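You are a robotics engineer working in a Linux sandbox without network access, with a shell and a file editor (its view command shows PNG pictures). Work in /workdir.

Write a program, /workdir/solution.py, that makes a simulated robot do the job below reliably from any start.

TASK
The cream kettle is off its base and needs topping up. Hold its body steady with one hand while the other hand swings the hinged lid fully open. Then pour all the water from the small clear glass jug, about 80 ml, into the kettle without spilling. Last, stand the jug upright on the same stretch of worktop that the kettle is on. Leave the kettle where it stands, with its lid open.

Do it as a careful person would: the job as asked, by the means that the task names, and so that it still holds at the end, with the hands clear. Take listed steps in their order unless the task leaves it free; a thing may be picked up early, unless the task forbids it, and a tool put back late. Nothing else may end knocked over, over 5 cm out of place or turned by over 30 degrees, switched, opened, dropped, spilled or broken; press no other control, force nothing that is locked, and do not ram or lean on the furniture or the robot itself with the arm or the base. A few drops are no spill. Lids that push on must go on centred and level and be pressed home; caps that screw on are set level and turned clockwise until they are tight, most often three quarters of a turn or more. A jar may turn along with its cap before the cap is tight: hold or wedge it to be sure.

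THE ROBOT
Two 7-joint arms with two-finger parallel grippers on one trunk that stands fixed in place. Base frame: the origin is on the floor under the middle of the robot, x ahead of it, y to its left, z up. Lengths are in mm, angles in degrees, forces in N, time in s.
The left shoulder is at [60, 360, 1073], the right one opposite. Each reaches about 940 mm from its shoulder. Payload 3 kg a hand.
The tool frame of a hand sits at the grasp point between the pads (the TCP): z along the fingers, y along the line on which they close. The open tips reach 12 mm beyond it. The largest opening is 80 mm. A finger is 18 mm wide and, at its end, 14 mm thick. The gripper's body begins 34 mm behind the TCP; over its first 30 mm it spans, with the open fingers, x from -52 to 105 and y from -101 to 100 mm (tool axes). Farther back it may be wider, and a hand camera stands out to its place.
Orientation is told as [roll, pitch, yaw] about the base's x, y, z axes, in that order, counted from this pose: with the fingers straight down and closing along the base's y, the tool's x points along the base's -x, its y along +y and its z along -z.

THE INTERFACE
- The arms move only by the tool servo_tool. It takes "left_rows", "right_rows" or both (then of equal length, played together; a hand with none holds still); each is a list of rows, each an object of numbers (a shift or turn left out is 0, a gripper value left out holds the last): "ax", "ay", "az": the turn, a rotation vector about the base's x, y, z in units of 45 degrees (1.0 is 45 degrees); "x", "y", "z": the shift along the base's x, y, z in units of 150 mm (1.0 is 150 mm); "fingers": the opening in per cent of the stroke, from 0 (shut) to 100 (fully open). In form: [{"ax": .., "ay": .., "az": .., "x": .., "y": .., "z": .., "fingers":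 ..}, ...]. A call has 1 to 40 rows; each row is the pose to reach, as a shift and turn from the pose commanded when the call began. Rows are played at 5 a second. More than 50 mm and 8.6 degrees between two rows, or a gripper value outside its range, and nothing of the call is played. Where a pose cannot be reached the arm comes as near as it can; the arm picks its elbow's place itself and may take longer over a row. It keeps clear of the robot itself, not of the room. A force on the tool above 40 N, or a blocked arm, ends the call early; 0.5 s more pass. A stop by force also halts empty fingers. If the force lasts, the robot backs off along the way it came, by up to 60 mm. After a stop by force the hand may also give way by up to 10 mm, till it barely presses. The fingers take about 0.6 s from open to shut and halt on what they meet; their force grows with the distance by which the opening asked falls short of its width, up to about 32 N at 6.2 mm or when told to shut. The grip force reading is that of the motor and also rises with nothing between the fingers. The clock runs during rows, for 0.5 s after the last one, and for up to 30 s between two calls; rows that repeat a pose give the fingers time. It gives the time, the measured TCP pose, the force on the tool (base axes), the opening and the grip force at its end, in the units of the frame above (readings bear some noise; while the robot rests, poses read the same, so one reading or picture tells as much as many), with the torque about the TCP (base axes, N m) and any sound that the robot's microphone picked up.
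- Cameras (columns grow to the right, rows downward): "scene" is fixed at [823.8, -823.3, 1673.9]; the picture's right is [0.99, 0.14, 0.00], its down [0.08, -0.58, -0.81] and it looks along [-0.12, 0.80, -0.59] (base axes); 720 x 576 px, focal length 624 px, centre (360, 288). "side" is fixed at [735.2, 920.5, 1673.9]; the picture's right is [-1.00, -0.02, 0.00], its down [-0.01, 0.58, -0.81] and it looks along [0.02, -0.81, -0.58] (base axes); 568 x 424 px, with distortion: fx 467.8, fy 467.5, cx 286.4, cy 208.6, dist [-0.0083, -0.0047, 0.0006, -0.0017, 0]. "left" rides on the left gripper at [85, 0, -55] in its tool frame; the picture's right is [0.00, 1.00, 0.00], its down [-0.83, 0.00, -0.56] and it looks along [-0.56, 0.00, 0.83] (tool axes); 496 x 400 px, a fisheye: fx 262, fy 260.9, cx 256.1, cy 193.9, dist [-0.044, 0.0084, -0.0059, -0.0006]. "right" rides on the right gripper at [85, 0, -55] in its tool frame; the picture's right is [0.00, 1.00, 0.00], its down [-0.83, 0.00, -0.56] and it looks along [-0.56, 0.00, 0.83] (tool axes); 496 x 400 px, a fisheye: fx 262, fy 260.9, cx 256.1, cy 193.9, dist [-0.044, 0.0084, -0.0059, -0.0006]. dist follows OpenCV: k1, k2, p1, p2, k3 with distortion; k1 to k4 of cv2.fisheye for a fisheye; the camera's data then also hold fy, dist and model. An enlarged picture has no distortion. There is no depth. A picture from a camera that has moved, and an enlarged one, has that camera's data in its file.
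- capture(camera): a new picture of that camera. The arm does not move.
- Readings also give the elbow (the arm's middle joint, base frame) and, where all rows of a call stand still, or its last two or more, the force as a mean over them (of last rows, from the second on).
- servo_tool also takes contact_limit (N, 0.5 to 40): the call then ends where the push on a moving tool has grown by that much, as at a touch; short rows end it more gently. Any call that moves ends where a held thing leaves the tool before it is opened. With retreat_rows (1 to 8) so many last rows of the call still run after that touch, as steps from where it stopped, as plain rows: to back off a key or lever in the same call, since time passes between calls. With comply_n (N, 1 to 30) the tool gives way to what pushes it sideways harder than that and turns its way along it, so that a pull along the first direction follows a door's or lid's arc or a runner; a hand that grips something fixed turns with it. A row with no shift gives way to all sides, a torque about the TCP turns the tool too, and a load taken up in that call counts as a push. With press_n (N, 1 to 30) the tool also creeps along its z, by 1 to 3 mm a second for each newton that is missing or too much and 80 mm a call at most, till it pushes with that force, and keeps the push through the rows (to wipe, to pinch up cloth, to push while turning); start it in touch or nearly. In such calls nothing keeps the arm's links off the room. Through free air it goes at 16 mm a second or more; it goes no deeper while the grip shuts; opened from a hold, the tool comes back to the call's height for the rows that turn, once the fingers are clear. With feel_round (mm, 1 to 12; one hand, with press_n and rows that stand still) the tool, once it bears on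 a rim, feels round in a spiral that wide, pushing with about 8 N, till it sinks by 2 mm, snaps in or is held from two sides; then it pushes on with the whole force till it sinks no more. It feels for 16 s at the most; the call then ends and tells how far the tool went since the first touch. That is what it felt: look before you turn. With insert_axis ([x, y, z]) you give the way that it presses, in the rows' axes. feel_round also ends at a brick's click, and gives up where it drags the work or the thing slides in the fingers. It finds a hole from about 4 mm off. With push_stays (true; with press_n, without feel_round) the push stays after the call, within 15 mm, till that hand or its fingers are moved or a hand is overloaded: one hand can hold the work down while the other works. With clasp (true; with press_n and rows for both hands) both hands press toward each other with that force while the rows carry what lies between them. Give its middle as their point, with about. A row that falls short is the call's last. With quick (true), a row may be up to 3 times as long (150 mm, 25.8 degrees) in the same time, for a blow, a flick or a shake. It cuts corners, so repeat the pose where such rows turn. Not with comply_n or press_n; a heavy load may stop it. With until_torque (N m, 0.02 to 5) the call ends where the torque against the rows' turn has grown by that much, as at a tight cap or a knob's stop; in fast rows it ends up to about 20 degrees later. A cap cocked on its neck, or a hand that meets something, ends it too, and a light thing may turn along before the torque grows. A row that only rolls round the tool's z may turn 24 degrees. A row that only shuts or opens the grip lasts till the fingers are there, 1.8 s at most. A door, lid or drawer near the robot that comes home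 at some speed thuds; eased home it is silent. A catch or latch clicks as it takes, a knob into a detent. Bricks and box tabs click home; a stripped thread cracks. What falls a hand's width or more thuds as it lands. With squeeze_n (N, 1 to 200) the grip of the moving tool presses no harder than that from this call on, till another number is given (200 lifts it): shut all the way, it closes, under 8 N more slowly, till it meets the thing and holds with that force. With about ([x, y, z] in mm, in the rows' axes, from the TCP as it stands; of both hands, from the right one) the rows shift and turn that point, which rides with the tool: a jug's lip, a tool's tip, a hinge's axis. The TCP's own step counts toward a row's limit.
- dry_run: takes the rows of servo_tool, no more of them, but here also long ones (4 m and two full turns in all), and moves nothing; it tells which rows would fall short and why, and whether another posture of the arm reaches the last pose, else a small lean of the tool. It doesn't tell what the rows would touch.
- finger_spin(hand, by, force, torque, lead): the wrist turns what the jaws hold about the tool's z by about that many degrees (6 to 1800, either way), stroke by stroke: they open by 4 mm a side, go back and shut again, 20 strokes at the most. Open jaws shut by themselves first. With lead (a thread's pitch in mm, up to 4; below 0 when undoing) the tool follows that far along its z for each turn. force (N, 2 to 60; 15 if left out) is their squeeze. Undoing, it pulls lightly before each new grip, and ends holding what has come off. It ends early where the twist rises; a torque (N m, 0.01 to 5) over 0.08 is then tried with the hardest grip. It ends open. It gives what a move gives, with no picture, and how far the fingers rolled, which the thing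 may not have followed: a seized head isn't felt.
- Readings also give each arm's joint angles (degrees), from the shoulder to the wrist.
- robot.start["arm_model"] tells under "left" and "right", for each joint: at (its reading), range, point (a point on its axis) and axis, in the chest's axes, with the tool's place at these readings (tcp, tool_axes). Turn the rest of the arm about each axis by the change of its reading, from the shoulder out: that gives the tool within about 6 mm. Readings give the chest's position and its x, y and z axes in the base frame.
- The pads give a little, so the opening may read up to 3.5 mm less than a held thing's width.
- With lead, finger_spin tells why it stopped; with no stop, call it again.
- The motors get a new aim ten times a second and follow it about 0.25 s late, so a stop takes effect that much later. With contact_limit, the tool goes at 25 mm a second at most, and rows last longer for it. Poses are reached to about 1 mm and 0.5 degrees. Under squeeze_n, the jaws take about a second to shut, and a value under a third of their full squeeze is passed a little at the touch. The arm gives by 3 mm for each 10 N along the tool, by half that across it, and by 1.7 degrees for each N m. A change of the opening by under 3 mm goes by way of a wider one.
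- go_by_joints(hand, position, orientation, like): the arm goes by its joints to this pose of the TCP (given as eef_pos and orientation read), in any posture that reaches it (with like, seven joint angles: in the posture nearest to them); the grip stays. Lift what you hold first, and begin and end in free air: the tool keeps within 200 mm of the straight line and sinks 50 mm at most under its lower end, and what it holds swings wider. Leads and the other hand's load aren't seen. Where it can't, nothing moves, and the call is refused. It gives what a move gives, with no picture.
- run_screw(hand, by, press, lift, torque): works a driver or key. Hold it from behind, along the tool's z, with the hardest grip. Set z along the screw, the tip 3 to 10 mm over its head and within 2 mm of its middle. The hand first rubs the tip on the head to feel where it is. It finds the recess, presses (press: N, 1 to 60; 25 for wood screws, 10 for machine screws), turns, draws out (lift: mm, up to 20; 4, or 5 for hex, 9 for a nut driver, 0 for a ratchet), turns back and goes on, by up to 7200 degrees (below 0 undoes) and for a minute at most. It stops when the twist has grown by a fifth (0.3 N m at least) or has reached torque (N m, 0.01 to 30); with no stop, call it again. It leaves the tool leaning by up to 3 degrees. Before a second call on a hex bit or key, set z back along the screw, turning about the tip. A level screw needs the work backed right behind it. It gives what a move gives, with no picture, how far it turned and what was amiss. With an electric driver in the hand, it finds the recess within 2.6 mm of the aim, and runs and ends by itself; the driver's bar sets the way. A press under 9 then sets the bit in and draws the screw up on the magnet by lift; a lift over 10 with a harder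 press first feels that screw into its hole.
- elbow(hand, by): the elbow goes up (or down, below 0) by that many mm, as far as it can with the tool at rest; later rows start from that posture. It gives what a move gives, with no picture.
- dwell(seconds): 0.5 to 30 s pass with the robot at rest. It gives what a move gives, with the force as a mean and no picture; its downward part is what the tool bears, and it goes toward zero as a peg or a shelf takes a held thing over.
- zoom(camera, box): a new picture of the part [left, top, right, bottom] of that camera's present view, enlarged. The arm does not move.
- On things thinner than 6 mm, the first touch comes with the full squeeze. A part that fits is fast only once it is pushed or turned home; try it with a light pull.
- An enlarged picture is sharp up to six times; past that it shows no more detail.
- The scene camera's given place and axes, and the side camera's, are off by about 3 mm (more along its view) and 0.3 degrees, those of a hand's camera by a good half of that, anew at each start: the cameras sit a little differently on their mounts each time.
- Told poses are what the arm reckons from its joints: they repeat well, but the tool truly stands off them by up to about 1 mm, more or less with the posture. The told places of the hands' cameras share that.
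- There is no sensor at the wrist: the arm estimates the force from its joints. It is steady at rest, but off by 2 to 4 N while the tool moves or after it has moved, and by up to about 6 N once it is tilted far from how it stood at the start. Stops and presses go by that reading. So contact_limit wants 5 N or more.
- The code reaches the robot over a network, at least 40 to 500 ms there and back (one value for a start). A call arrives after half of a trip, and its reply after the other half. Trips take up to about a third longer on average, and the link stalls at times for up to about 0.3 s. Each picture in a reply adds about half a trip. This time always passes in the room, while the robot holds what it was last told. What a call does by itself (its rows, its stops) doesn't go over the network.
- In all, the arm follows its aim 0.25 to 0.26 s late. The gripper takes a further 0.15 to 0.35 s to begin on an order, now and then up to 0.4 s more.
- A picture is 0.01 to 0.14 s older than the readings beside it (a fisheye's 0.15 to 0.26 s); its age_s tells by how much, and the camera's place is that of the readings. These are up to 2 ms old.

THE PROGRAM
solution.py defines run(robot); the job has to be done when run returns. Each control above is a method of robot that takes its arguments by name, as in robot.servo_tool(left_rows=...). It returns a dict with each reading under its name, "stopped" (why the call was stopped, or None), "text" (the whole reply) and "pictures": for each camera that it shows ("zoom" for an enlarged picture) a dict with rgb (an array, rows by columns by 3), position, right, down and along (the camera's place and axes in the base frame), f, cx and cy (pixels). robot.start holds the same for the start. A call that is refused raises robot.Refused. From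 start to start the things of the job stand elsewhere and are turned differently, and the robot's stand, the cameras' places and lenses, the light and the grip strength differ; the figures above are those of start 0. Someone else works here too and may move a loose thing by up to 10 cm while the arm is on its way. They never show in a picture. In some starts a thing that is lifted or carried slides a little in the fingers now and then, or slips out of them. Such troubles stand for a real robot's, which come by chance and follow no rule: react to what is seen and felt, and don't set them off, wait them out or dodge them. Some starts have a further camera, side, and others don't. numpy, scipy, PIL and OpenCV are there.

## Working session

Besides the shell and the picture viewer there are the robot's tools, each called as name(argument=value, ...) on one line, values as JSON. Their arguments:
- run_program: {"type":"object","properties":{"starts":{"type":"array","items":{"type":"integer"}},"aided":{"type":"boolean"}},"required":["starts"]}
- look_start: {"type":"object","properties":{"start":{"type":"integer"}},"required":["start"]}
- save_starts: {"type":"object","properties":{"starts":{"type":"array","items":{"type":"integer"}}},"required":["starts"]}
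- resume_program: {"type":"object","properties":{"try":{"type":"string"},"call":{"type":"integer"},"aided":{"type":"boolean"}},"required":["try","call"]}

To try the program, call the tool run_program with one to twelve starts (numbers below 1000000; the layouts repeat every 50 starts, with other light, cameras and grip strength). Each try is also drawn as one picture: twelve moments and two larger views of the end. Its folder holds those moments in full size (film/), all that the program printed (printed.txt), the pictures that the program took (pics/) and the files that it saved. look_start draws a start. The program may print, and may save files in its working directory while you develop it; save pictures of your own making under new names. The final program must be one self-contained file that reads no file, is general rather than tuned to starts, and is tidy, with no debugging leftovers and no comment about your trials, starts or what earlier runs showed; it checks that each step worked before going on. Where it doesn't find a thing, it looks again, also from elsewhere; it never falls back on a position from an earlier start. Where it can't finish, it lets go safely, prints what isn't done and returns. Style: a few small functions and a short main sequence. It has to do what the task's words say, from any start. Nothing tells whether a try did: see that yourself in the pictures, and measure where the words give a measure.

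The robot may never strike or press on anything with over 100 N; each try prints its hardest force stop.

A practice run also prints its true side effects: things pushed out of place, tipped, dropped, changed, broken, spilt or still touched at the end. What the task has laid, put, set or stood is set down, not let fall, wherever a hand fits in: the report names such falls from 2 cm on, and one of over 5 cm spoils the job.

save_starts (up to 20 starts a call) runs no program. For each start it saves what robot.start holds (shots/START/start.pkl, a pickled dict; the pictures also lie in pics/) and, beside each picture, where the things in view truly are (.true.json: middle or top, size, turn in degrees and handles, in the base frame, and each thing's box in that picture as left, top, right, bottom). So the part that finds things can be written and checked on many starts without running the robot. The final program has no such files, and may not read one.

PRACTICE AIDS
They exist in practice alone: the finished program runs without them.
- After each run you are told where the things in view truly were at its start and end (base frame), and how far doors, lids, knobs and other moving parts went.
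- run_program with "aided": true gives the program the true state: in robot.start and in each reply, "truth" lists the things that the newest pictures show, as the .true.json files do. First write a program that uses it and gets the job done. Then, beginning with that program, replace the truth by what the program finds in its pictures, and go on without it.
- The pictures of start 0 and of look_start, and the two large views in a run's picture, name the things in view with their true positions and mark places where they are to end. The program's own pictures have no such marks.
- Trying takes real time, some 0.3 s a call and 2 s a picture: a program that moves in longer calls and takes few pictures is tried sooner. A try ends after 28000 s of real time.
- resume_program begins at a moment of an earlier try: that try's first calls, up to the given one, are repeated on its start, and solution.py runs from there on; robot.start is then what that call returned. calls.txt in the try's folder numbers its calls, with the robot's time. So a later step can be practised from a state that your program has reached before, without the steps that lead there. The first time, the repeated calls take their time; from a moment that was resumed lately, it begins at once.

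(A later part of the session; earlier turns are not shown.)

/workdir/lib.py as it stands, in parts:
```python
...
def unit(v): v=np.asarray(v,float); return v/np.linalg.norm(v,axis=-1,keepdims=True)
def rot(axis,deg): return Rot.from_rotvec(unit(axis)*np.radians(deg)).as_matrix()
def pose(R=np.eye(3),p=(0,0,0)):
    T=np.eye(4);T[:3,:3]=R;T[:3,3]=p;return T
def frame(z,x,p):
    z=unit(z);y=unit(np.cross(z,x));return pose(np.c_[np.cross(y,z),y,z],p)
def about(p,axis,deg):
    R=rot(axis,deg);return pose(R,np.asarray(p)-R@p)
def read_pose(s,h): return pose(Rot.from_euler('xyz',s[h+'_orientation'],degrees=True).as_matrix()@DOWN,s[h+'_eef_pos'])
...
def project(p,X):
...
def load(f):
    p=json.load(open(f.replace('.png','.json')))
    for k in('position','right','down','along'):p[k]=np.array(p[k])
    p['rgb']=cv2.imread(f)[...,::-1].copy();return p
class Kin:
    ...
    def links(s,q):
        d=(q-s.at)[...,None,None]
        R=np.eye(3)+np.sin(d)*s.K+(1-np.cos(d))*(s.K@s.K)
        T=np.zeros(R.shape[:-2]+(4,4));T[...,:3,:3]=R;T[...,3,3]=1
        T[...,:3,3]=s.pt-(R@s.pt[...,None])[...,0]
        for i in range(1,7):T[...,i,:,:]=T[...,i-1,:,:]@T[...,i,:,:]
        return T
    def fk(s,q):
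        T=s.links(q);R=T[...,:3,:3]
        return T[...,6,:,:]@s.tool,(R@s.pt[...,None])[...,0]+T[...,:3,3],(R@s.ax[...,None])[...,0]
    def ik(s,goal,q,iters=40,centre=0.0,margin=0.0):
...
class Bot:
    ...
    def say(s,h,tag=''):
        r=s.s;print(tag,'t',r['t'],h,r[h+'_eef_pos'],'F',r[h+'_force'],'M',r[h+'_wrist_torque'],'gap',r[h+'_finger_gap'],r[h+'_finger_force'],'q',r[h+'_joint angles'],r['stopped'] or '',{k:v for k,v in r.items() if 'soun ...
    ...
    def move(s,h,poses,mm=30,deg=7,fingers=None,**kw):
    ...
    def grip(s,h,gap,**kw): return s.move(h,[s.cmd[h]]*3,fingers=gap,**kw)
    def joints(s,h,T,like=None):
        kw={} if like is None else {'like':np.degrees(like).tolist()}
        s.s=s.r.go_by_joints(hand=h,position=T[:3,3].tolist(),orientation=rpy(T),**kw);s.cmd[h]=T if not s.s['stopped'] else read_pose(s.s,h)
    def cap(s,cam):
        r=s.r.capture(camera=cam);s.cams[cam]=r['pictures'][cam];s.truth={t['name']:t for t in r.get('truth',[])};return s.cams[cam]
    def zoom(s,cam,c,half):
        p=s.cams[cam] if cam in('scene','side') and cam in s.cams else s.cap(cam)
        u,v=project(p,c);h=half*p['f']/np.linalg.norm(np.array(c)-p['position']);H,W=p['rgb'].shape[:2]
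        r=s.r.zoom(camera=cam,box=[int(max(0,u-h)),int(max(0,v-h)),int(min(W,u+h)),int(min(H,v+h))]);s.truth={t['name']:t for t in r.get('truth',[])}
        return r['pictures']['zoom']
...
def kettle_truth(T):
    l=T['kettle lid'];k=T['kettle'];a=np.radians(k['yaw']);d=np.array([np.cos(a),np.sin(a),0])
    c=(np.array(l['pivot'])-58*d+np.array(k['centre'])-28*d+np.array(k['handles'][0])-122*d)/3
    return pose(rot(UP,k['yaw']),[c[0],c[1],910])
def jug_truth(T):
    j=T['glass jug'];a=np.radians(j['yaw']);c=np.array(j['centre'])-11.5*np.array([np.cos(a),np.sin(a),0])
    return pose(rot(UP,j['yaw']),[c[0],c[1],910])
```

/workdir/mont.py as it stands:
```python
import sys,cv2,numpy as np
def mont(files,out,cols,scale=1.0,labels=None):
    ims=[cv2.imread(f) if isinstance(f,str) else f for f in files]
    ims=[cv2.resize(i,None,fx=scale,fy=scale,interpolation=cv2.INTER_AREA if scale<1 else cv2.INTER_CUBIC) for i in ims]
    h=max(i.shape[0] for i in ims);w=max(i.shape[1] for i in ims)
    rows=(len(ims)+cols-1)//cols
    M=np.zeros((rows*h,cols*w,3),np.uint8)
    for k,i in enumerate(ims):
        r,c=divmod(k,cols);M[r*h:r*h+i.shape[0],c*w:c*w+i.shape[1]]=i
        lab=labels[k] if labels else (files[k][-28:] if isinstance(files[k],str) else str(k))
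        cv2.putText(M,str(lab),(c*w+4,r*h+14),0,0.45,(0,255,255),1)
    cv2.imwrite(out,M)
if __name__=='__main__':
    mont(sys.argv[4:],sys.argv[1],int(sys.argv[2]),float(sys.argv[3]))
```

run_program(starts=[28], aided=true)

```text
start 28: the program ran to its end; ended at 43 s after 26 calls; force stops 0; side effects: none; picture: runs/004_start28/film.png
truly, at the start (base frame, mm): kettle middle [664.0, -210.0, 1008.0], turned 75.0 degrees; kettle lid middle [656.0, -237.0, 1109.0], turned to -0.0 degrees (shut 0.0, open 82.0); glass jug middle [782.0, 177.0, 960.0], turned -5.0 degrees; right sink unit worktop top [838.0, 27.0, 910.0], turned -90.0 degrees
truly, at the end (base frame, mm): kettle middle [664.0, -210.0, 1008.0], turned 75.0 degrees; kettle lid middle [656.0, -237.0, 1109.0], turned to -0.0 degrees (shut 0.0, open 82.0); glass jug middle [782.0, 177.0, 960.0], turned -5.0 degrees; right sink unit worktop top [838.0, 27.0, 910.0], turned -90.0 degrees
truly, parts that move: kettle lid turns from 0 (shut) to 82 (open) degrees: -0 at the start, -0 to -0 on the way, -0 at the end; kettle switch turns from 0 (shut) to 14 (open) degrees: -0 at the start, -0 to -0 on the way, -0 at the end; sink unit cupboard drawer slides from 0 (shut) to 475 (open) mm: 0 at the start, 0 to 0 on the way, 0 at the end
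 t 2.2 left [650.8, 64.0, 1119.8] F [1.8, -5.4, -1.3] M [0.19, 0.06, 0.12] gap 80.0 0.1 q [22.1, 8.9, -3.6, 109.1, 57.5, 52.1, -5.6]  
fk err [0.0388175  0.32953655 0.39619216]
 t 5.3 left [651.0, 63.5, 1120.1] F [2.8, -3.8, -0.7] M [0.23, 0.08, 0.02] gap 80.0 0.1 q [6.9, 9.1, 12.7, 109.4, 55.1, 50.2, -94.5]  
fk err [ 0.07582655  0.26114113 -0.40703862]
 t 10.4 left [650.4, 63.6, 1120.2] F [1.8, -4.7, -0.9] M [0.13, 0.16, 0.22] gap 80.0 0.0 q [23.4, 8.9, -4.9, 109.1, 57.6, 52.2, 84.3]  
fk err [-0.16116075  0.08957051 -0.11087602]
 t 15.2 left [751.2, 286.8, 1323.4] F [2.3, -5.2, -1.1] M [0.26, 0.11, 0.13] gap 80.0 0.0 q [-12.2, 25.7, 8.2, 57.2, 44.0, 91.2, -81.2]  
[[-1.0000e-01  1.0000e+00  1.0000e-01  7.5130e+02]
 [ 7.0000e-01  2.0000e-01 -7.0000e-01  2.8700e+02]
 [-7.0000e-01 -0.0000e+00 -7.0000e-01  1.0936e+03]
 [ 0.0000e+00  0.0000e+00  0.0000e+00  1.0000e+00]]
 t 17.4 left [751.0, 287.4, 1094.1] F [2.4, -4.2, -1.6] M [0.18, 0.38, 0.02] gap 80.0 0.0 q [-12.3, 23.6, 9.1, 90.9, 48.4, 68.6, -103.8]  
 t 21.0 left [748.3, 306.7, 1258.9] F [3.2, -3.7, -0.8] M [0.23, 0.16, -0.01] gap 80.0 0.0 q [-14.9, 21.8, 9.2, 71.7, 44.8, 85.0, -89.7]  
[[-1.0000e-01  1.0000e+00  1.0000e-01  7.4800e+02]
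 [ 7.0000e-01  2.0000e-01 -7.0000e-01  3.0600e+02]
 [-7.0000e-01 -0.0000e+00 -7.0000e-01  1.0284e+03]
 [ 0.0000e+00  0.0000e+00  0.0000e+00  1.0000e+00]]
 t 23.2 left [747.9, 305.7, 1028.4] F [2.6, -2.9, -1.0] M [0.08, 0.23, 0.09] gap 80.0 0.0 q [-14.5, 27.1, 10.4, 94.5, 49.3, 64.6, -110.0]  
 t 28.8 left [643.6, 156.0, 1266.2] F [-0.6, -0.4, 1.0] M [0.05, 0.16, 0.21] gap 80.0 0.1 q [-61.7, -40.7, 70.0, 116.8, 29.6, 34.3, 11.3]  
[[-7.0000e-01 -2.0000e-01  7.0000e-01  6.4370e+02]
 [-1.0000e-01  1.0000e+00  1.0000e-01  1.5560e+02]
 [-7.0000e-01  0.0000e+00 -7.0000e-01  1.0363e+03]
 [ 0.0000e+00  0.0000e+00  0.0000e+00  1.0000e+00]]
 t 31.0 left [643.7, 155.5, 1036.4] F [0.3, -0.2, 0.9] M [-0.1, 0.24, 0.15] gap 80.0 0.1 q [-78.3, -36.3, 102.4, 133.1, 35.4, 1.9, 14.0]  
 t 37.9 left [705.3, 166.3, 1347.7] F [-1.5, -0.4, 0.7] M [0.01, 0.0, 0.09] gap 80.0 0.0 q [1.1, 1.4, 20.1, 91.6, -28.7, 50.8, -137.8]  
[[ 7.0000e-01  2.0000e-01  7.0000e-01  7.0550e+02]
 [ 1.0000e-01 -1.0000e+00  1.0000e-01  1.6650e+02]
 [ 7.0000e-01  0.0000e+00 -7.0000e-01  1.1175e+03]
 [ 0.0000e+00  0.0000e+00  0.0000e+00  1.0000e+00]]
 t 40.1 left [705.0, 166.7, 1118.3] F [-0.5, 0.2, 0.6] M [0.04, 0.17, -0.03] gap 80.0 0.1 q [1.1, 6.8, 16.6, 115.5, -53.0, 26.1, -110.7]
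```

```bash
cd /workdir; python3 mont.py v/m1.png 3 0.9 $(ls runs/004_start28/pics/*zoom*.png | head -3); python3 mont.py v/m2.png 4 1 $(ls runs/004_start28/pics/*zoom*.png | tail -4) $(ls runs/004_start28/pics/*left*.png | tail -4)
```

```text
(no output)
```

View /workdir/v/m1.png

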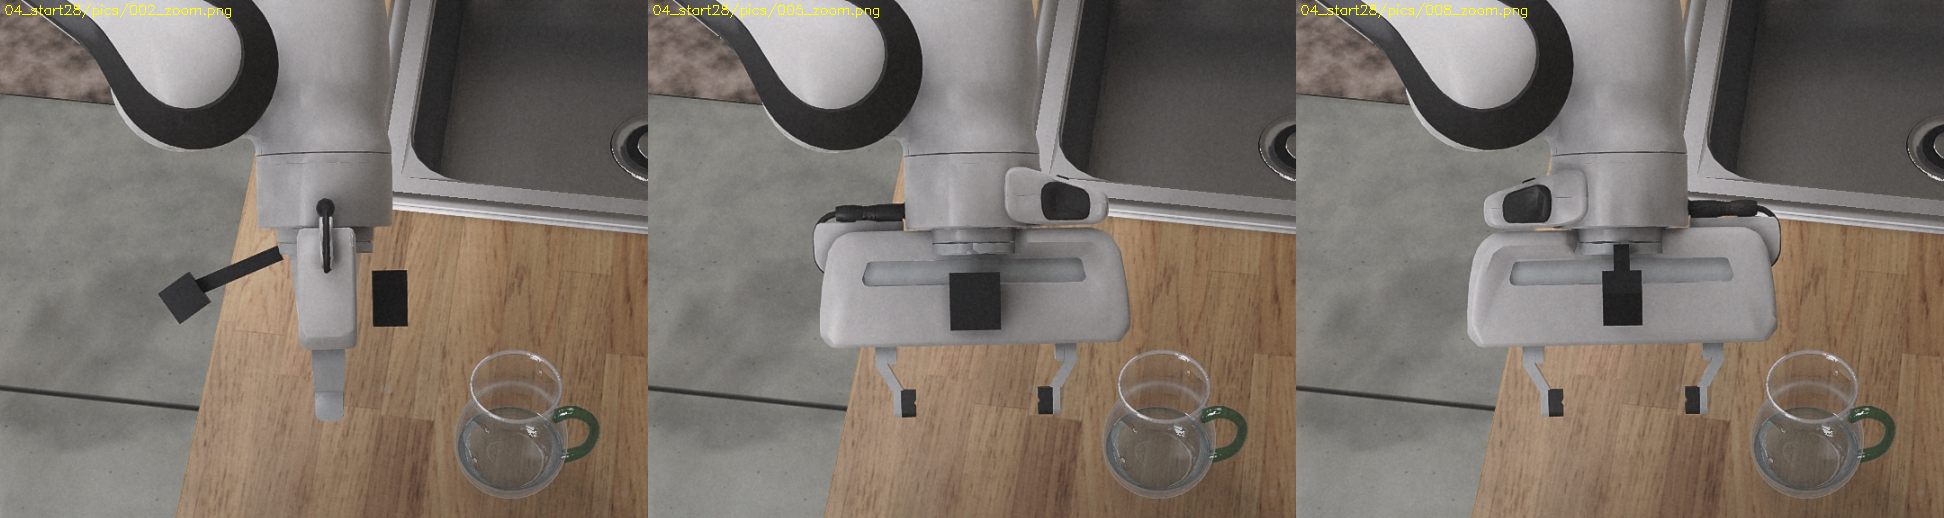

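View /workdir/v/m2.png

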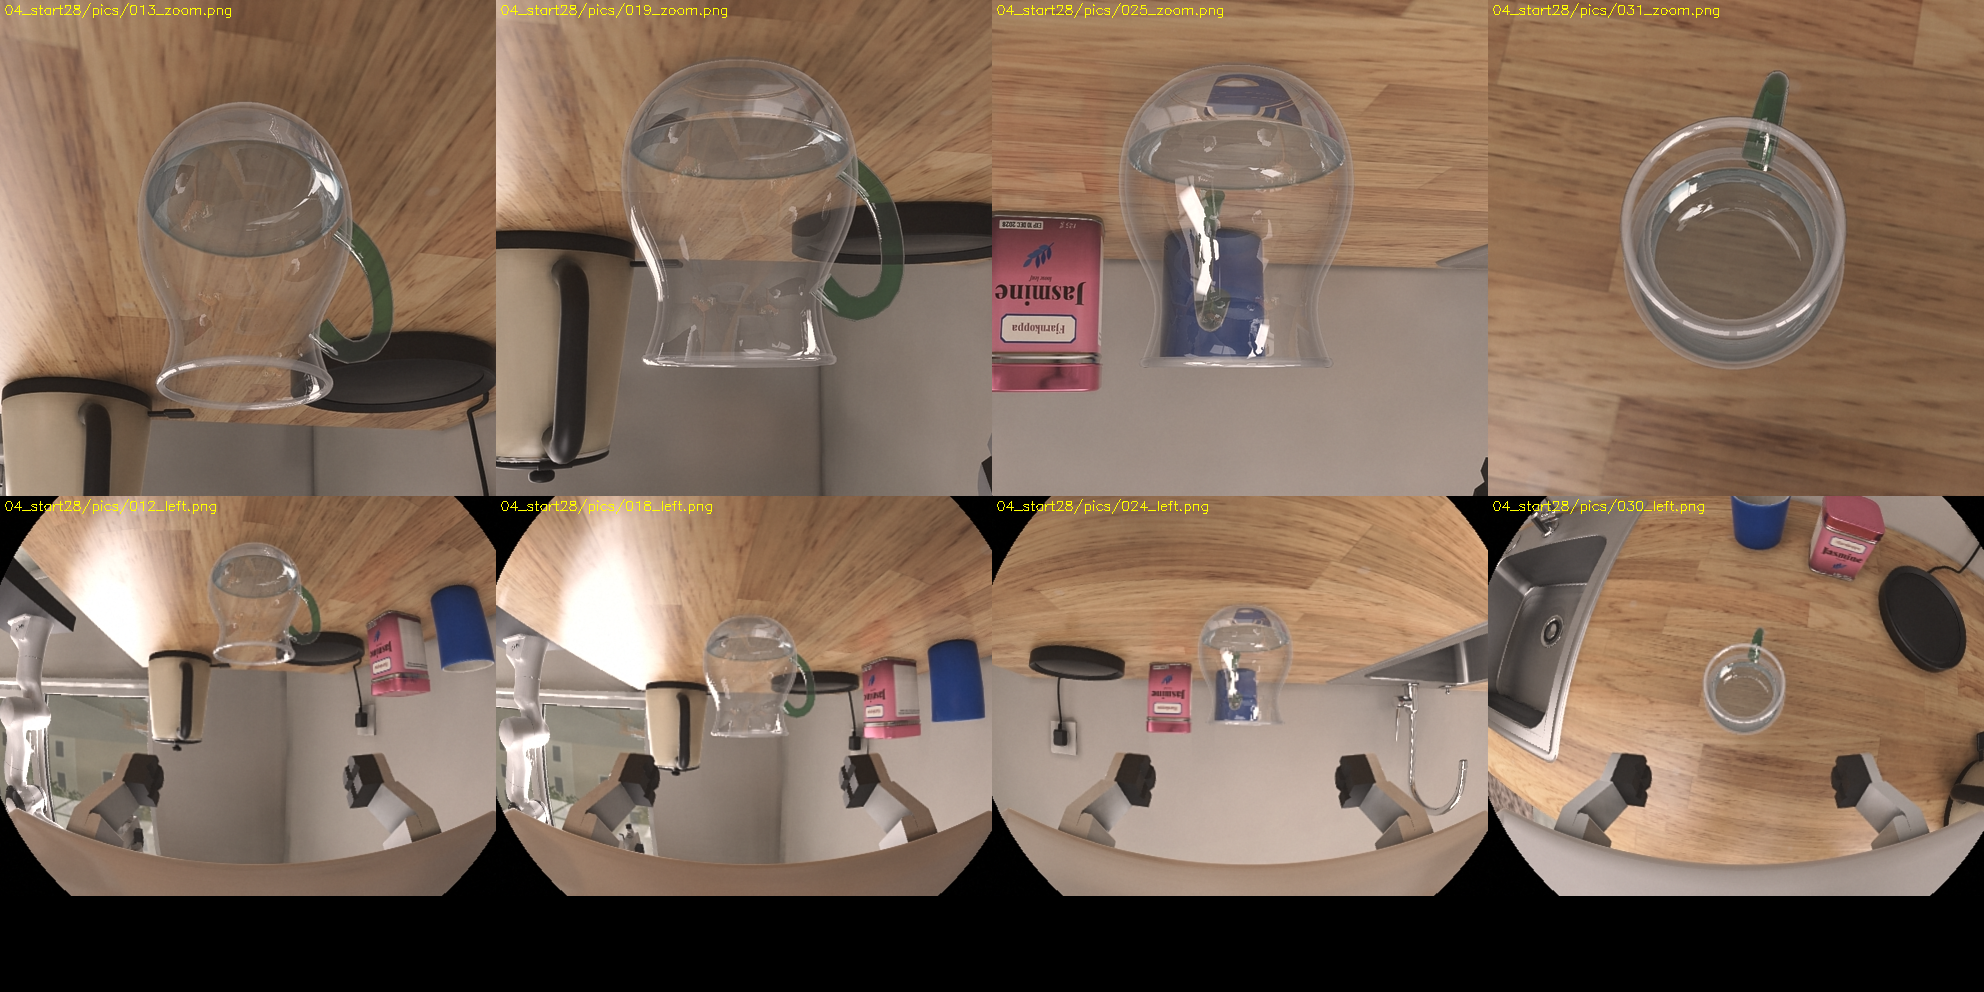

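```bash
cd /workdir; cat > dev.py <<'E'
from lib import *
import glob
from mont import mont
def truth(s):
    T={}
    for f in glob.glob(f'/workdir/shots/{s}/pics/*.true.json'):
        for t in json.load(open(f))['things']: T[t['name']]=t
    return T
def ortho(p,o,eu,ev,ur,vr,sc=5,grid=10,gain=1):
    u=np.arange(ur[0],ur[1],1/sc);v=np.arange(vr[1],vr[0],-1/sc)
    X=o+u[None,:,None]*np.array(eu)+v[:,None,None]*np.array(ev)
    m=project(p,X).astype('f4');im=cv2.remap(p['rgb'][...,::-1].copy(),m[...,0],m[...,1],cv2.INTER_CUBIC)
    im=(255*(im/255)**(1/gain)).astype('u1')
    g=im.copy()
    for a in range(int(np.ceil(ur[0]/grid))*grid,ur[1],grid):
        x=int((a-ur[0])*sc);cv2.line(g,(x,0),(x,9999),(255,255,0),1);cv2.putText(im,str(a),(x+1,im.shape[0]-3),0,0.35,(0,255,255))
    for a in range(int(np.ceil(vr[0]/grid))*grid,vr[1],grid):
        y=int((vr[1]-a)*sc);cv2.line(g,(0,y),(9999,y),(255,255,0),1);cv2.putText(im,str(a),(1,y-1),0,0.35,(0,255,255))
    return cv2.addWeighted(im,0.75,g,0.25,0)
E
python3 - <<'E'
from dev import *
T=truth(28);J=jug_truth(T);d='runs/004_start28/'
ims=[]
p=load(d+'pics/019_zoom.png');e=unit(np.cross(UP,p['position']-J[:3,3]))
ims.append(ortho(p,J[:3,3],-e,UP,(-50,75),(-5,110),6))
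ims.append(ortho(p,J[:3,3],J[:3,0],UP,(10,75),(-5,110),6))
p=load(d+'pics/031_zoom.png')
ims.append(ortho(p,J[:3,3]+98.5*UP,J[:3,0],J[:3,1],(-50,75),(-55,55),6))
mont(ims,'v/m1.png',3)
ims=[]
for i,(f,ax) in enumerate((('002',0),('005',1))):
    s=pickle.load(open(d+f'st{i}.pkl','rb'));P=read_pose(s,'left')
    ims.append(ortho(load(d+f'pics/{f}_zoom.png'),P[:3,3],P[:3,ax],-P[:3,2],(-120,120),(-20,220),3,gain=1.3,grid=10))
K=kettle_truth(truth(29))
ims.append(ortho(load('runs/003_start29/pics/001_zoom.png'),K[:3,3],K[:3,0],UP,(-100,140),(0,240),3,gain=1.8))
mont(ims,'v/m2.png',3)
E
```

```text
(no output)
```

View /workdir/v/m1.png

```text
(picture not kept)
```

View /workdir/v/m2.png

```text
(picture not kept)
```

```bash
cd /workdir; cat > solution.py <<'E'
import sys; sys.path.insert(0,'/workdir')
from lib import *
def run(robot):
    b=Bot(robot);T={t['name']:t for t in robot.start['truth']}
    K=kettle_truth(T);J=jug_truth(T);log=[]
    def snap(*cams):
        for c in cams: log.append((b.s,c,b.cap(c)))
        print('   lid',b.truth.get('kettle lid',{}).get('now'),b.truth.get('kettle',{}).get('centre'))
    H=K@frame([-1,0,-0.5],UP,[122,0,135])
    back=pose(p=[0,0,-70])
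    b.joints('right',pose(p=[0,0,120])@H@back);b.say('right')
    b.move('right',[H@back,H],mm=20);b.say('right');b.grip('right',0);b.say('right')
    G=K@frame([0,0,-1],[-1,0,0],[-16,0,225])
    b.joints('left',G@pose(p=[0,0,-120]));b.say('left');b.zoom('left',K[:3,3]+200*UP,120)
    b.move('left',G,mm=15,fingers=50);b.say('left');b.grip('left',0,squeeze_n=15);b.say('left');snap('left','right','scene','side')
    piv=(K@[58,0,199,1])[:3]
    def at(a,lean):
        p=about(piv,K[:3,1],a)@G[:,3]
        return pose(rot(K[:3,1],lean)@G[:3,:3],p[:3])
    for a in (3,6,10,20,30,40):
        b.move('left',[at(a-2,0),at(a,0)],mm=5);b.say('left',a);print(b.s['right_force'])
    snap('scene');b.zoom('scene',piv,150)
    b.grip('left',50);snap('scene');robot.dwell(seconds=3);snap('scene')
    a0=b.truth['kettle lid']['now']
    if a0<30: b.move('left',[at(a,0) for a in np.linspace(40,a0,6)])
    b.grip('left',0);b.say('left')
    b.move('left',[at(a,0) for a in np.linspace(a0,60,12)]);b.say('left',60);snap('scene')
    for a in (70,76,80,83,86,89):
        b.move('left',[at(a-2,0),at(a,0)],mm=5);b.say('left',a);snap('scene')
    b.zoom('scene',piv,150);snap('side')
    b.move('left',at(82,0));b.grip('left',50);b.move('left',pose(p=[0,0,80])@at(82,0));snap('scene')
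    robot.dwell(seconds=5);snap('scene');b.zoom('side',piv,150)
    b.grip('right',80);b.move('right',H@back);snap('scene')
    pickle.dump(log,open('log.pkl','wb'))
E
```

```text
(no output)
```

run_program(starts=[0], aided=true)

```text
start 0: the program ran to its end; ended at 71 s after 52 calls; force stops 0; side effects: none; picture: runs/005_start0/film.png
truly, at the start (base frame, mm): kettle middle [692.0, 60.0, 1008.0], turned -87.0 degrees; kettle lid middle [691.0, 88.0, 1109.0], turned to -0.0 degrees (shut 0.0, open 82.0); glass jug middle [756.0, 386.0, 960.0], turned 95.0 degrees; right sink unit worktop top [838.0, 27.0, 910.0], turned -90.0 degrees
truly, at the end (base frame, mm): kettle middle [692.0, 60.0, 1008.0], turned -87.0 degrees; kettle lid middle [693.0, 38.0, 1166.0], turned to 81.8 degrees (shut 0.0, open 82.0); glass jug middle [756.0, 386.0, 960.0], turned 95.0 degrees; right sink unit worktop top [838.0, 27.0, 910.0], turned -90.0 degrees; kettle switch middle [597.0, 30.0, 932.0], turned to 0.0 degrees (shut 0.0, open 14.0); kettle base middle [948.0, -82.0, 921.0], turned -90.0 degrees; kettle base cord middle [1100.0, -180.0, 939.0]; lid middle [1008.0, 265.0, 1017.0], turned -90.0 degrees; kettle base plug middle [1138.0, -220.0, 1060.0], turned -90.0 degrees
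truly, parts that move: kettle lid turns from 0 (shut) to 82 (open) degrees: -0 at the start, -0 to 82 on the way, 81.8 at the end; kettle switch turns from 0 (shut) to 14 (open) degrees: -0 at the start, -0 to -0 on the way, 0 at the end; sink unit cupboard drawer slides from 0 (shut) to 475 (open) mm: 0 at the start, 0 to 0 on the way, 0 at the end
] F [-0.9, -0.2, 0.3] M [0.3, 0.1, -0.07] gap 23.2 15.4 q [13.5, 23.5, 11.4, 76.7, -4.8, 80.3, -62.3]  
[-4.8, 0.9, -1.0]
6 t 20.4 left [690.1, 101.4, 1142.8] F [-1.4, 0.6, 0.8] M [0.24, -0.09, -0.2] gap 23.2 15.6 q [13.7, 23.7, 11.4, 75.9, -4.8, 81.0, -62.1]  
[-4.5, -0.3, -0.7]
10 t 21.6 left [690.1, 98.8, 1147.9] F [-0.6, 1.9, 0.4] M [0.05, -0.01, -0.05] gap 23.2 15.8 q [13.9, 24.1, 11.5, 74.6, -4.9, 81.9, -62.0]  
[-4.2, 0.2, -1.0]
20 t 23.3 left [690.6, 91.5, 1160.0] F [-0.8, 3.5, 2.9] M [0.05, 0.14, -0.25] gap 23.2 15.3 q [14.6, 25.1, 11.7, 71.2, -5.1, 84.2, -61.3]  
[-4.5, 0.4, -1.1]
30 t 24.9 left [691.1, 82.1, 1170.1] F [-2.3, 4.6, 3.2] M [-0.08, 0.22, -0.04] gap 23.2 16.0 q [15.5, 26.5, 11.8, 67.7, -5.5, 86.4, -60.6]  
[-4.2, -0.2, -1.0]
40 t 26.5 left [691.7, 70.5, 1178.7] F [0.6, 2.6, 3.4] M [0.18, 0.1, -0.24] gap 23.2 15.6 q [16.6, 28.3, 12.0, 63.5, -5.8, 88.7, -59.7]  
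[-4.3, -0.2, -1.0]
   lid 41.8 [692.0, 59.0, 1008.0]
   lid -0.0 [692.0, 59.0, 1008.0]
   lid -0.0 [692.0, 59.0, 1008.0]
 t 39.5 left [689.8, 103.6, 1135.0] F [0.7, 0.0, 0.9] M [0.16, -0.04, -0.06] gap 23.2 15.5 q [13.3, 23.3, 11.5, 77.6, -4.8, 79.5, -62.3]  
60 t 42.7 left [693.2, 45.4, 1188.8] F [2.2, 2.6, 7.1] M [-0.14, 0.33, -0.04] gap 23.2 15.9 q [19.1, 32.8, 12.4, 54.9, -7.0, 92.7, -57.7]  
   lid 62.0 [692.0, 59.0, 1008.0]
70 t 44.8 left [693.8, 31.3, 1190.5] F [1.3, 1.4, 6.8] M [-0.04, 0.09, 0.05] gap 23.2 16.2 q [20.7, 35.6, 12.5, 50.2, -7.5, 94.6, -56.8]  
   lid 72.8 [692.0, 59.0, 1008.0]
76 t 46.6 left [694.2, 22.4, 1190.1] F [2.7, 0.3, 6.9] M [0.01, 0.25, 0.04] gap 23.2 15.6 q [21.7, 37.6, 12.5, 46.9, -7.8, 96.0, -56.3]  
   lid 78.9 [692.0, 59.0, 1008.0]
80 t 48.3 left [694.3, 17.9, 1189.5] F [1.3, 3.8, 6.8] M [-0.14, 0.31, 0.08] gap 23.2 15.5 q [22.2, 38.7, 12.4, 45.0, -8.0, 96.7, -56.1]  
   lid 82.0 [692.0, 59.0, 1008.0]
83 t 50.0 left [694.6, 15.5, 1189.5] F [1.5, 6.4, 8.1] M [0.04, 0.05, 0.03] gap 23.2 16.0 q [22.6, 39.2, 12.4, 44.2, -8.2, 97.1, -55.8]  
   lid 82.0 [692.0, 58.0, 1008.0]
86 t 51.7 left [694.9, 12.6, 1189.5] F [1.4, 7.6, 9.9] M [-0.02, 0.0, 0.05] gap 23.2 16.0 q [23.0, 40.2, 12.3, 42.5, -8.4, 97.7, -55.5]  
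   lid 82.0 [692.0, 57.0, 1009.0]
89 t 53.3 left [695.0, 9.2, 1189.1] F [1.0, 9.1, 11.2] M [-0.1, 0.12, 0.02] gap 23.2 15.6 q [23.5, 41.4, 12.2, 40.5, -8.6, 98.5, -55.3]  
   lid 82.0 [692.0, 56.0, 1009.0]
   lid 82.0 [692.0, 56.0, 1009.0]
   lid 81.8 [692.0, 60.0, 1008.0]
   lid 81.8 [692.0, 60.0, 1008.0]
   lid 81.8 [692.0, 60.0, 1008.0]
```

```bash
cd /workdir; d=$(ls -d runs/*_start0|tail -1); sed 's/ q \[.*\] / /' $d/printed.txt | head -36; python3 mont.py v/m1.png 4 0.7 $(ls $d/pics/*zoom*.png)
```

```text
 t 2.2 right [700.4, -96.3, 1195.7] F [-3.8, 0.5, -0.7] M [-0.3, -0.27, -0.13] gap 80.0 0.1  
 t 5.0 right [697.5, -34.2, 1044.9] F [-4.4, 1.3, -1.2] M [-0.38, -0.38, -0.27] gap 80.0 0.0  
 t 7.0 right [697.1, -34.0, 1045.1] F [-3.7, 0.9, -0.5] M [-0.53, 0.13, -0.28] gap 23.2 31.9  
 t 9.9 left [689.8, 104.4, 1255.4] F [0.5, -1.3, 0.9] M [0.18, -0.03, -0.01] gap 80.0 0.0  
 t 13.2 left [689.9, 103.9, 1135.2] F [-0.5, -1.5, 2.0] M [0.22, -0.12, 0.08] gap 50.0 0.0  
 t 16.2 left [689.7, 103.8, 1135.2] F [-0.5, -1.5, 1.7] M [0.24, -0.11, 0.09] gap 23.2 16.2  
   lid -0.0 [692.0, 59.0, 1008.0]
3 t 19.2 left [689.7, 103.1, 1138.6] F [-0.9, -0.2, 0.3] M [0.3, 0.1, -0.07] gap 23.2 15.4  
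[-4.8, 0.9, -1.0]
6 t 20.4 left [690.1, 101.4, 1142.8] F [-1.4, 0.6, 0.8] M [0.24, -0.09, -0.2] gap 23.2 15.6  
[-4.5, -0.3, -0.7]
10 t 21.6 left [690.1, 98.8, 1147.9] F [-0.6, 1.9, 0.4] M [0.05, -0.01, -0.05] gap 23.2 15.8  
[-4.2, 0.2, -1.0]
20 t 23.3 left [690.6, 91.5, 1160.0] F [-0.8, 3.5, 2.9] M [0.05, 0.14, -0.25] gap 23.2 15.3  
[-4.5, 0.4, -1.1]
30 t 24.9 left [691.1, 82.1, 1170.1] F [-2.3, 4.6, 3.2] M [-0.08, 0.22, -0.04] gap 23.2 16.0  
[-4.2, -0.2, -1.0]
40 t 26.5 left [691.7, 70.5, 1178.7] F [0.6, 2.6, 3.4] M [0.18, 0.1, -0.24] gap 23.2 15.6  
[-4.3, -0.2, -1.0]
   lid 41.8 [692.0, 59.0, 1008.0]
   lid -0.0 [692.0, 59.0, 1008.0]
   lid -0.0 [692.0, 59.0, 1008.0]
 t 39.5 left [689.8, 103.6, 1135.0] F [0.7, 0.0, 0.9] M [0.16, -0.04, -0.06] gap 23.2 15.5  
60 t 42.7 left [693.2, 45.4, 1188.8] F [2.2, 2.6, 7.1] M [-0.14, 0.33, -0.04] gap 23.2 15.9  
   lid 62.0 [692.0, 59.0, 1008.0]
70 t 44.8 left [693.8, 31.3, 1190.5] F [1.3, 1.4, 6.8] M [-0.04, 0.09, 0.05] gap 23.2 16.2  
   lid 72.8 [692.0, 59.0, 1008.0]
76 t 46.6 left [694.2, 22.4, 1190.1] F [2.7, 0.3, 6.9] M [0.01, 0.25, 0.04] gap 23.2 15.6  
   lid 78.9 [692.0, 59.0, 1008.0]
80 t 48.3 left [694.3, 17.9, 1189.5] F [1.3, 3.8, 6.8] M [-0.14, 0.31, 0.08] gap 23.2 15.5  
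   lid 82.0 [692.0, 59.0, 1008.0]
83 t 50.0 left [694.6, 15.5, 1189.5] F [1.5, 6.4, 8.1] M [0.04, 0.05, 0.03] gap 23.2 16.0  
   lid 82.0 [692.0, 58.0, 1008.0]
86 t 51.7 left [694.9, 12.6, 1189.5] F [1.4, 7.6, 9.9] M [-0.02, 0.0, 0.05] gap 23.2 16.0  
   lid 82.0 [692.0, 57.0, 1009.0]
89 t 53.3 left [695.0, 9.2, 1189.1] F [1.0, 9.1, 11.2] M [-0.1, 0.12, 0.02] gap 23.2 15.6  
```

View /workdir/v/m1.png

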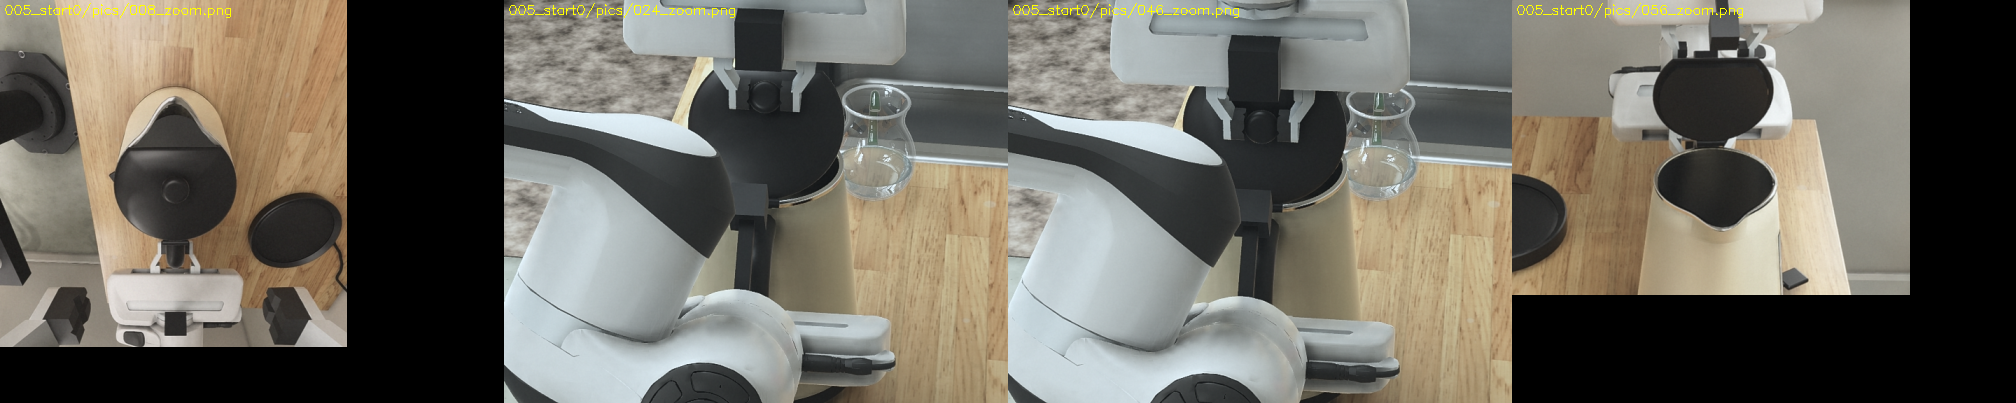

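```bash
cd /workdir; cat >> lib.py <<'E'
def arm_balls(k):
    S,E,W,F=k.pt[1],k.pt[3],k.pt[4],k.pt[6]
    up=unit(k.pt[2]-S);fore=k.ax[4]*np.sign(k.ax[4]@(W-E));z=k.tool[:3,2];a4,a6=k.ax[3],k.ax[5]
    B=[(1,S+d*up,70) for d in(0,90,180)]+[(2,S+250*up,68)]+[(2,E+d*a4,64) for d in(-50,50)]
    B+=[(3,W-290*fore,64),(4,W-220*fore,60),(4,W-170*fore+45*a6,50),(4,W-120*fore+80*a6,40),(4,W-60*fore+88*a6,42),(4,W+78*a6,58),(5,W+5*a6,62)]
    B+=[(5,F-d*z,52) for d in(65,105,145)]
    H=[(0,0,-135,50),(0,65,-130,28),(0,-80,-108,26),(93,0,-67,20),(62,0,-83,12),(42,0,-91,12),(-38,0,-58,21),(-38,0,-74,21)]
    H+=[(0,y,h,23) for y in np.linspace(-82,82,9) for h in(-55,-88)]
    B+=[(6,(k.tool@[x,y,h,1])[:3],r) for x,y,h,r in H]
    return [np.array(c) for c in zip(*B)]
E
python3 - <<'E'
from dev import *
st=pickle.load(open('shots/0/start.pkl','rb'))
log=pickle.load(open('runs/005_start0/log.pkl','rb'))
def draw(s,p,st):
    im=p['rgb'][...,::-1].copy()
    for h in('left','right'):
        k=Kin(st,h);L,C,R=arm_balls(k);T=k.links(np.radians(s[h+'_joint angles']))[L]
        X=(T[:,:3,:3]@C[...,None])[...,0]+T[:,:3,3]
        for x,r,l in zip(X,R,L):
            z=(x-p['position'])@p['along']
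            if z<150:continue
            u=project(p,x);cv2.circle(im,tuple(u.astype(int)),int(r*p['f']/z),(0,0,255) if l==4 else (0,160,0),1)
    return im
ims=[draw(log[2][0],log[2][2],st)]
for s in(9,4):
    d=pickle.load(open(f'shots/{s}/start.pkl','rb'));ims.append(draw(d,d['pictures']['scene'],d))
mont(ims,'v/m1.png',3,0.9)
k=Kin(st,'left')
for a,b in(([-61.7,-40.7,70.0,116.8,29.6,34.3,11.3],[-78.3,-36.3,102.4,133.1,35.4,1.9,14.0]),([1.1,1.4,20.1,91.6,-28.7,50.8,-137.8],[1.1,6.8,16.6,115.5,-53.0,26.1,-110.7]),([13.3,23.3,11.5,77.6,-4.8,79.5,-62.3],[22.2,38.7,12.4,45.0,-8.0,96.7,-56.1])):
    q=np.radians([a]);A=k.fk(q)[0];B=k.fk(np.radians([b]))[0]
    for t in np.linspace(0,1,20):
        G=A.copy();G[:,:3,3]+=t*(B-A)[:,:3,3];q,e=k.ik(G,q,4)
    print(np.degrees(q).round(1),b)
E
```

```text
[[-78.1 -37.  102.4 132.7  37.9   2.5  11.9]] [-78.3, -36.3, 102.4, 133.1, 35.4, 1.9, 14.0]
[[   0.6    6.8   17.2  115.4  -52.8   26.4 -111.1]] [1.1, 6.8, 16.6, 115.5, -53.0, 26.1, -110.7]
[[ 22.3  39.1  12.3  44.3  -8.   97.2 -56.1]] [22.2, 38.7, 12.4, 45.0, -8.0, 96.7, -56.1]
```

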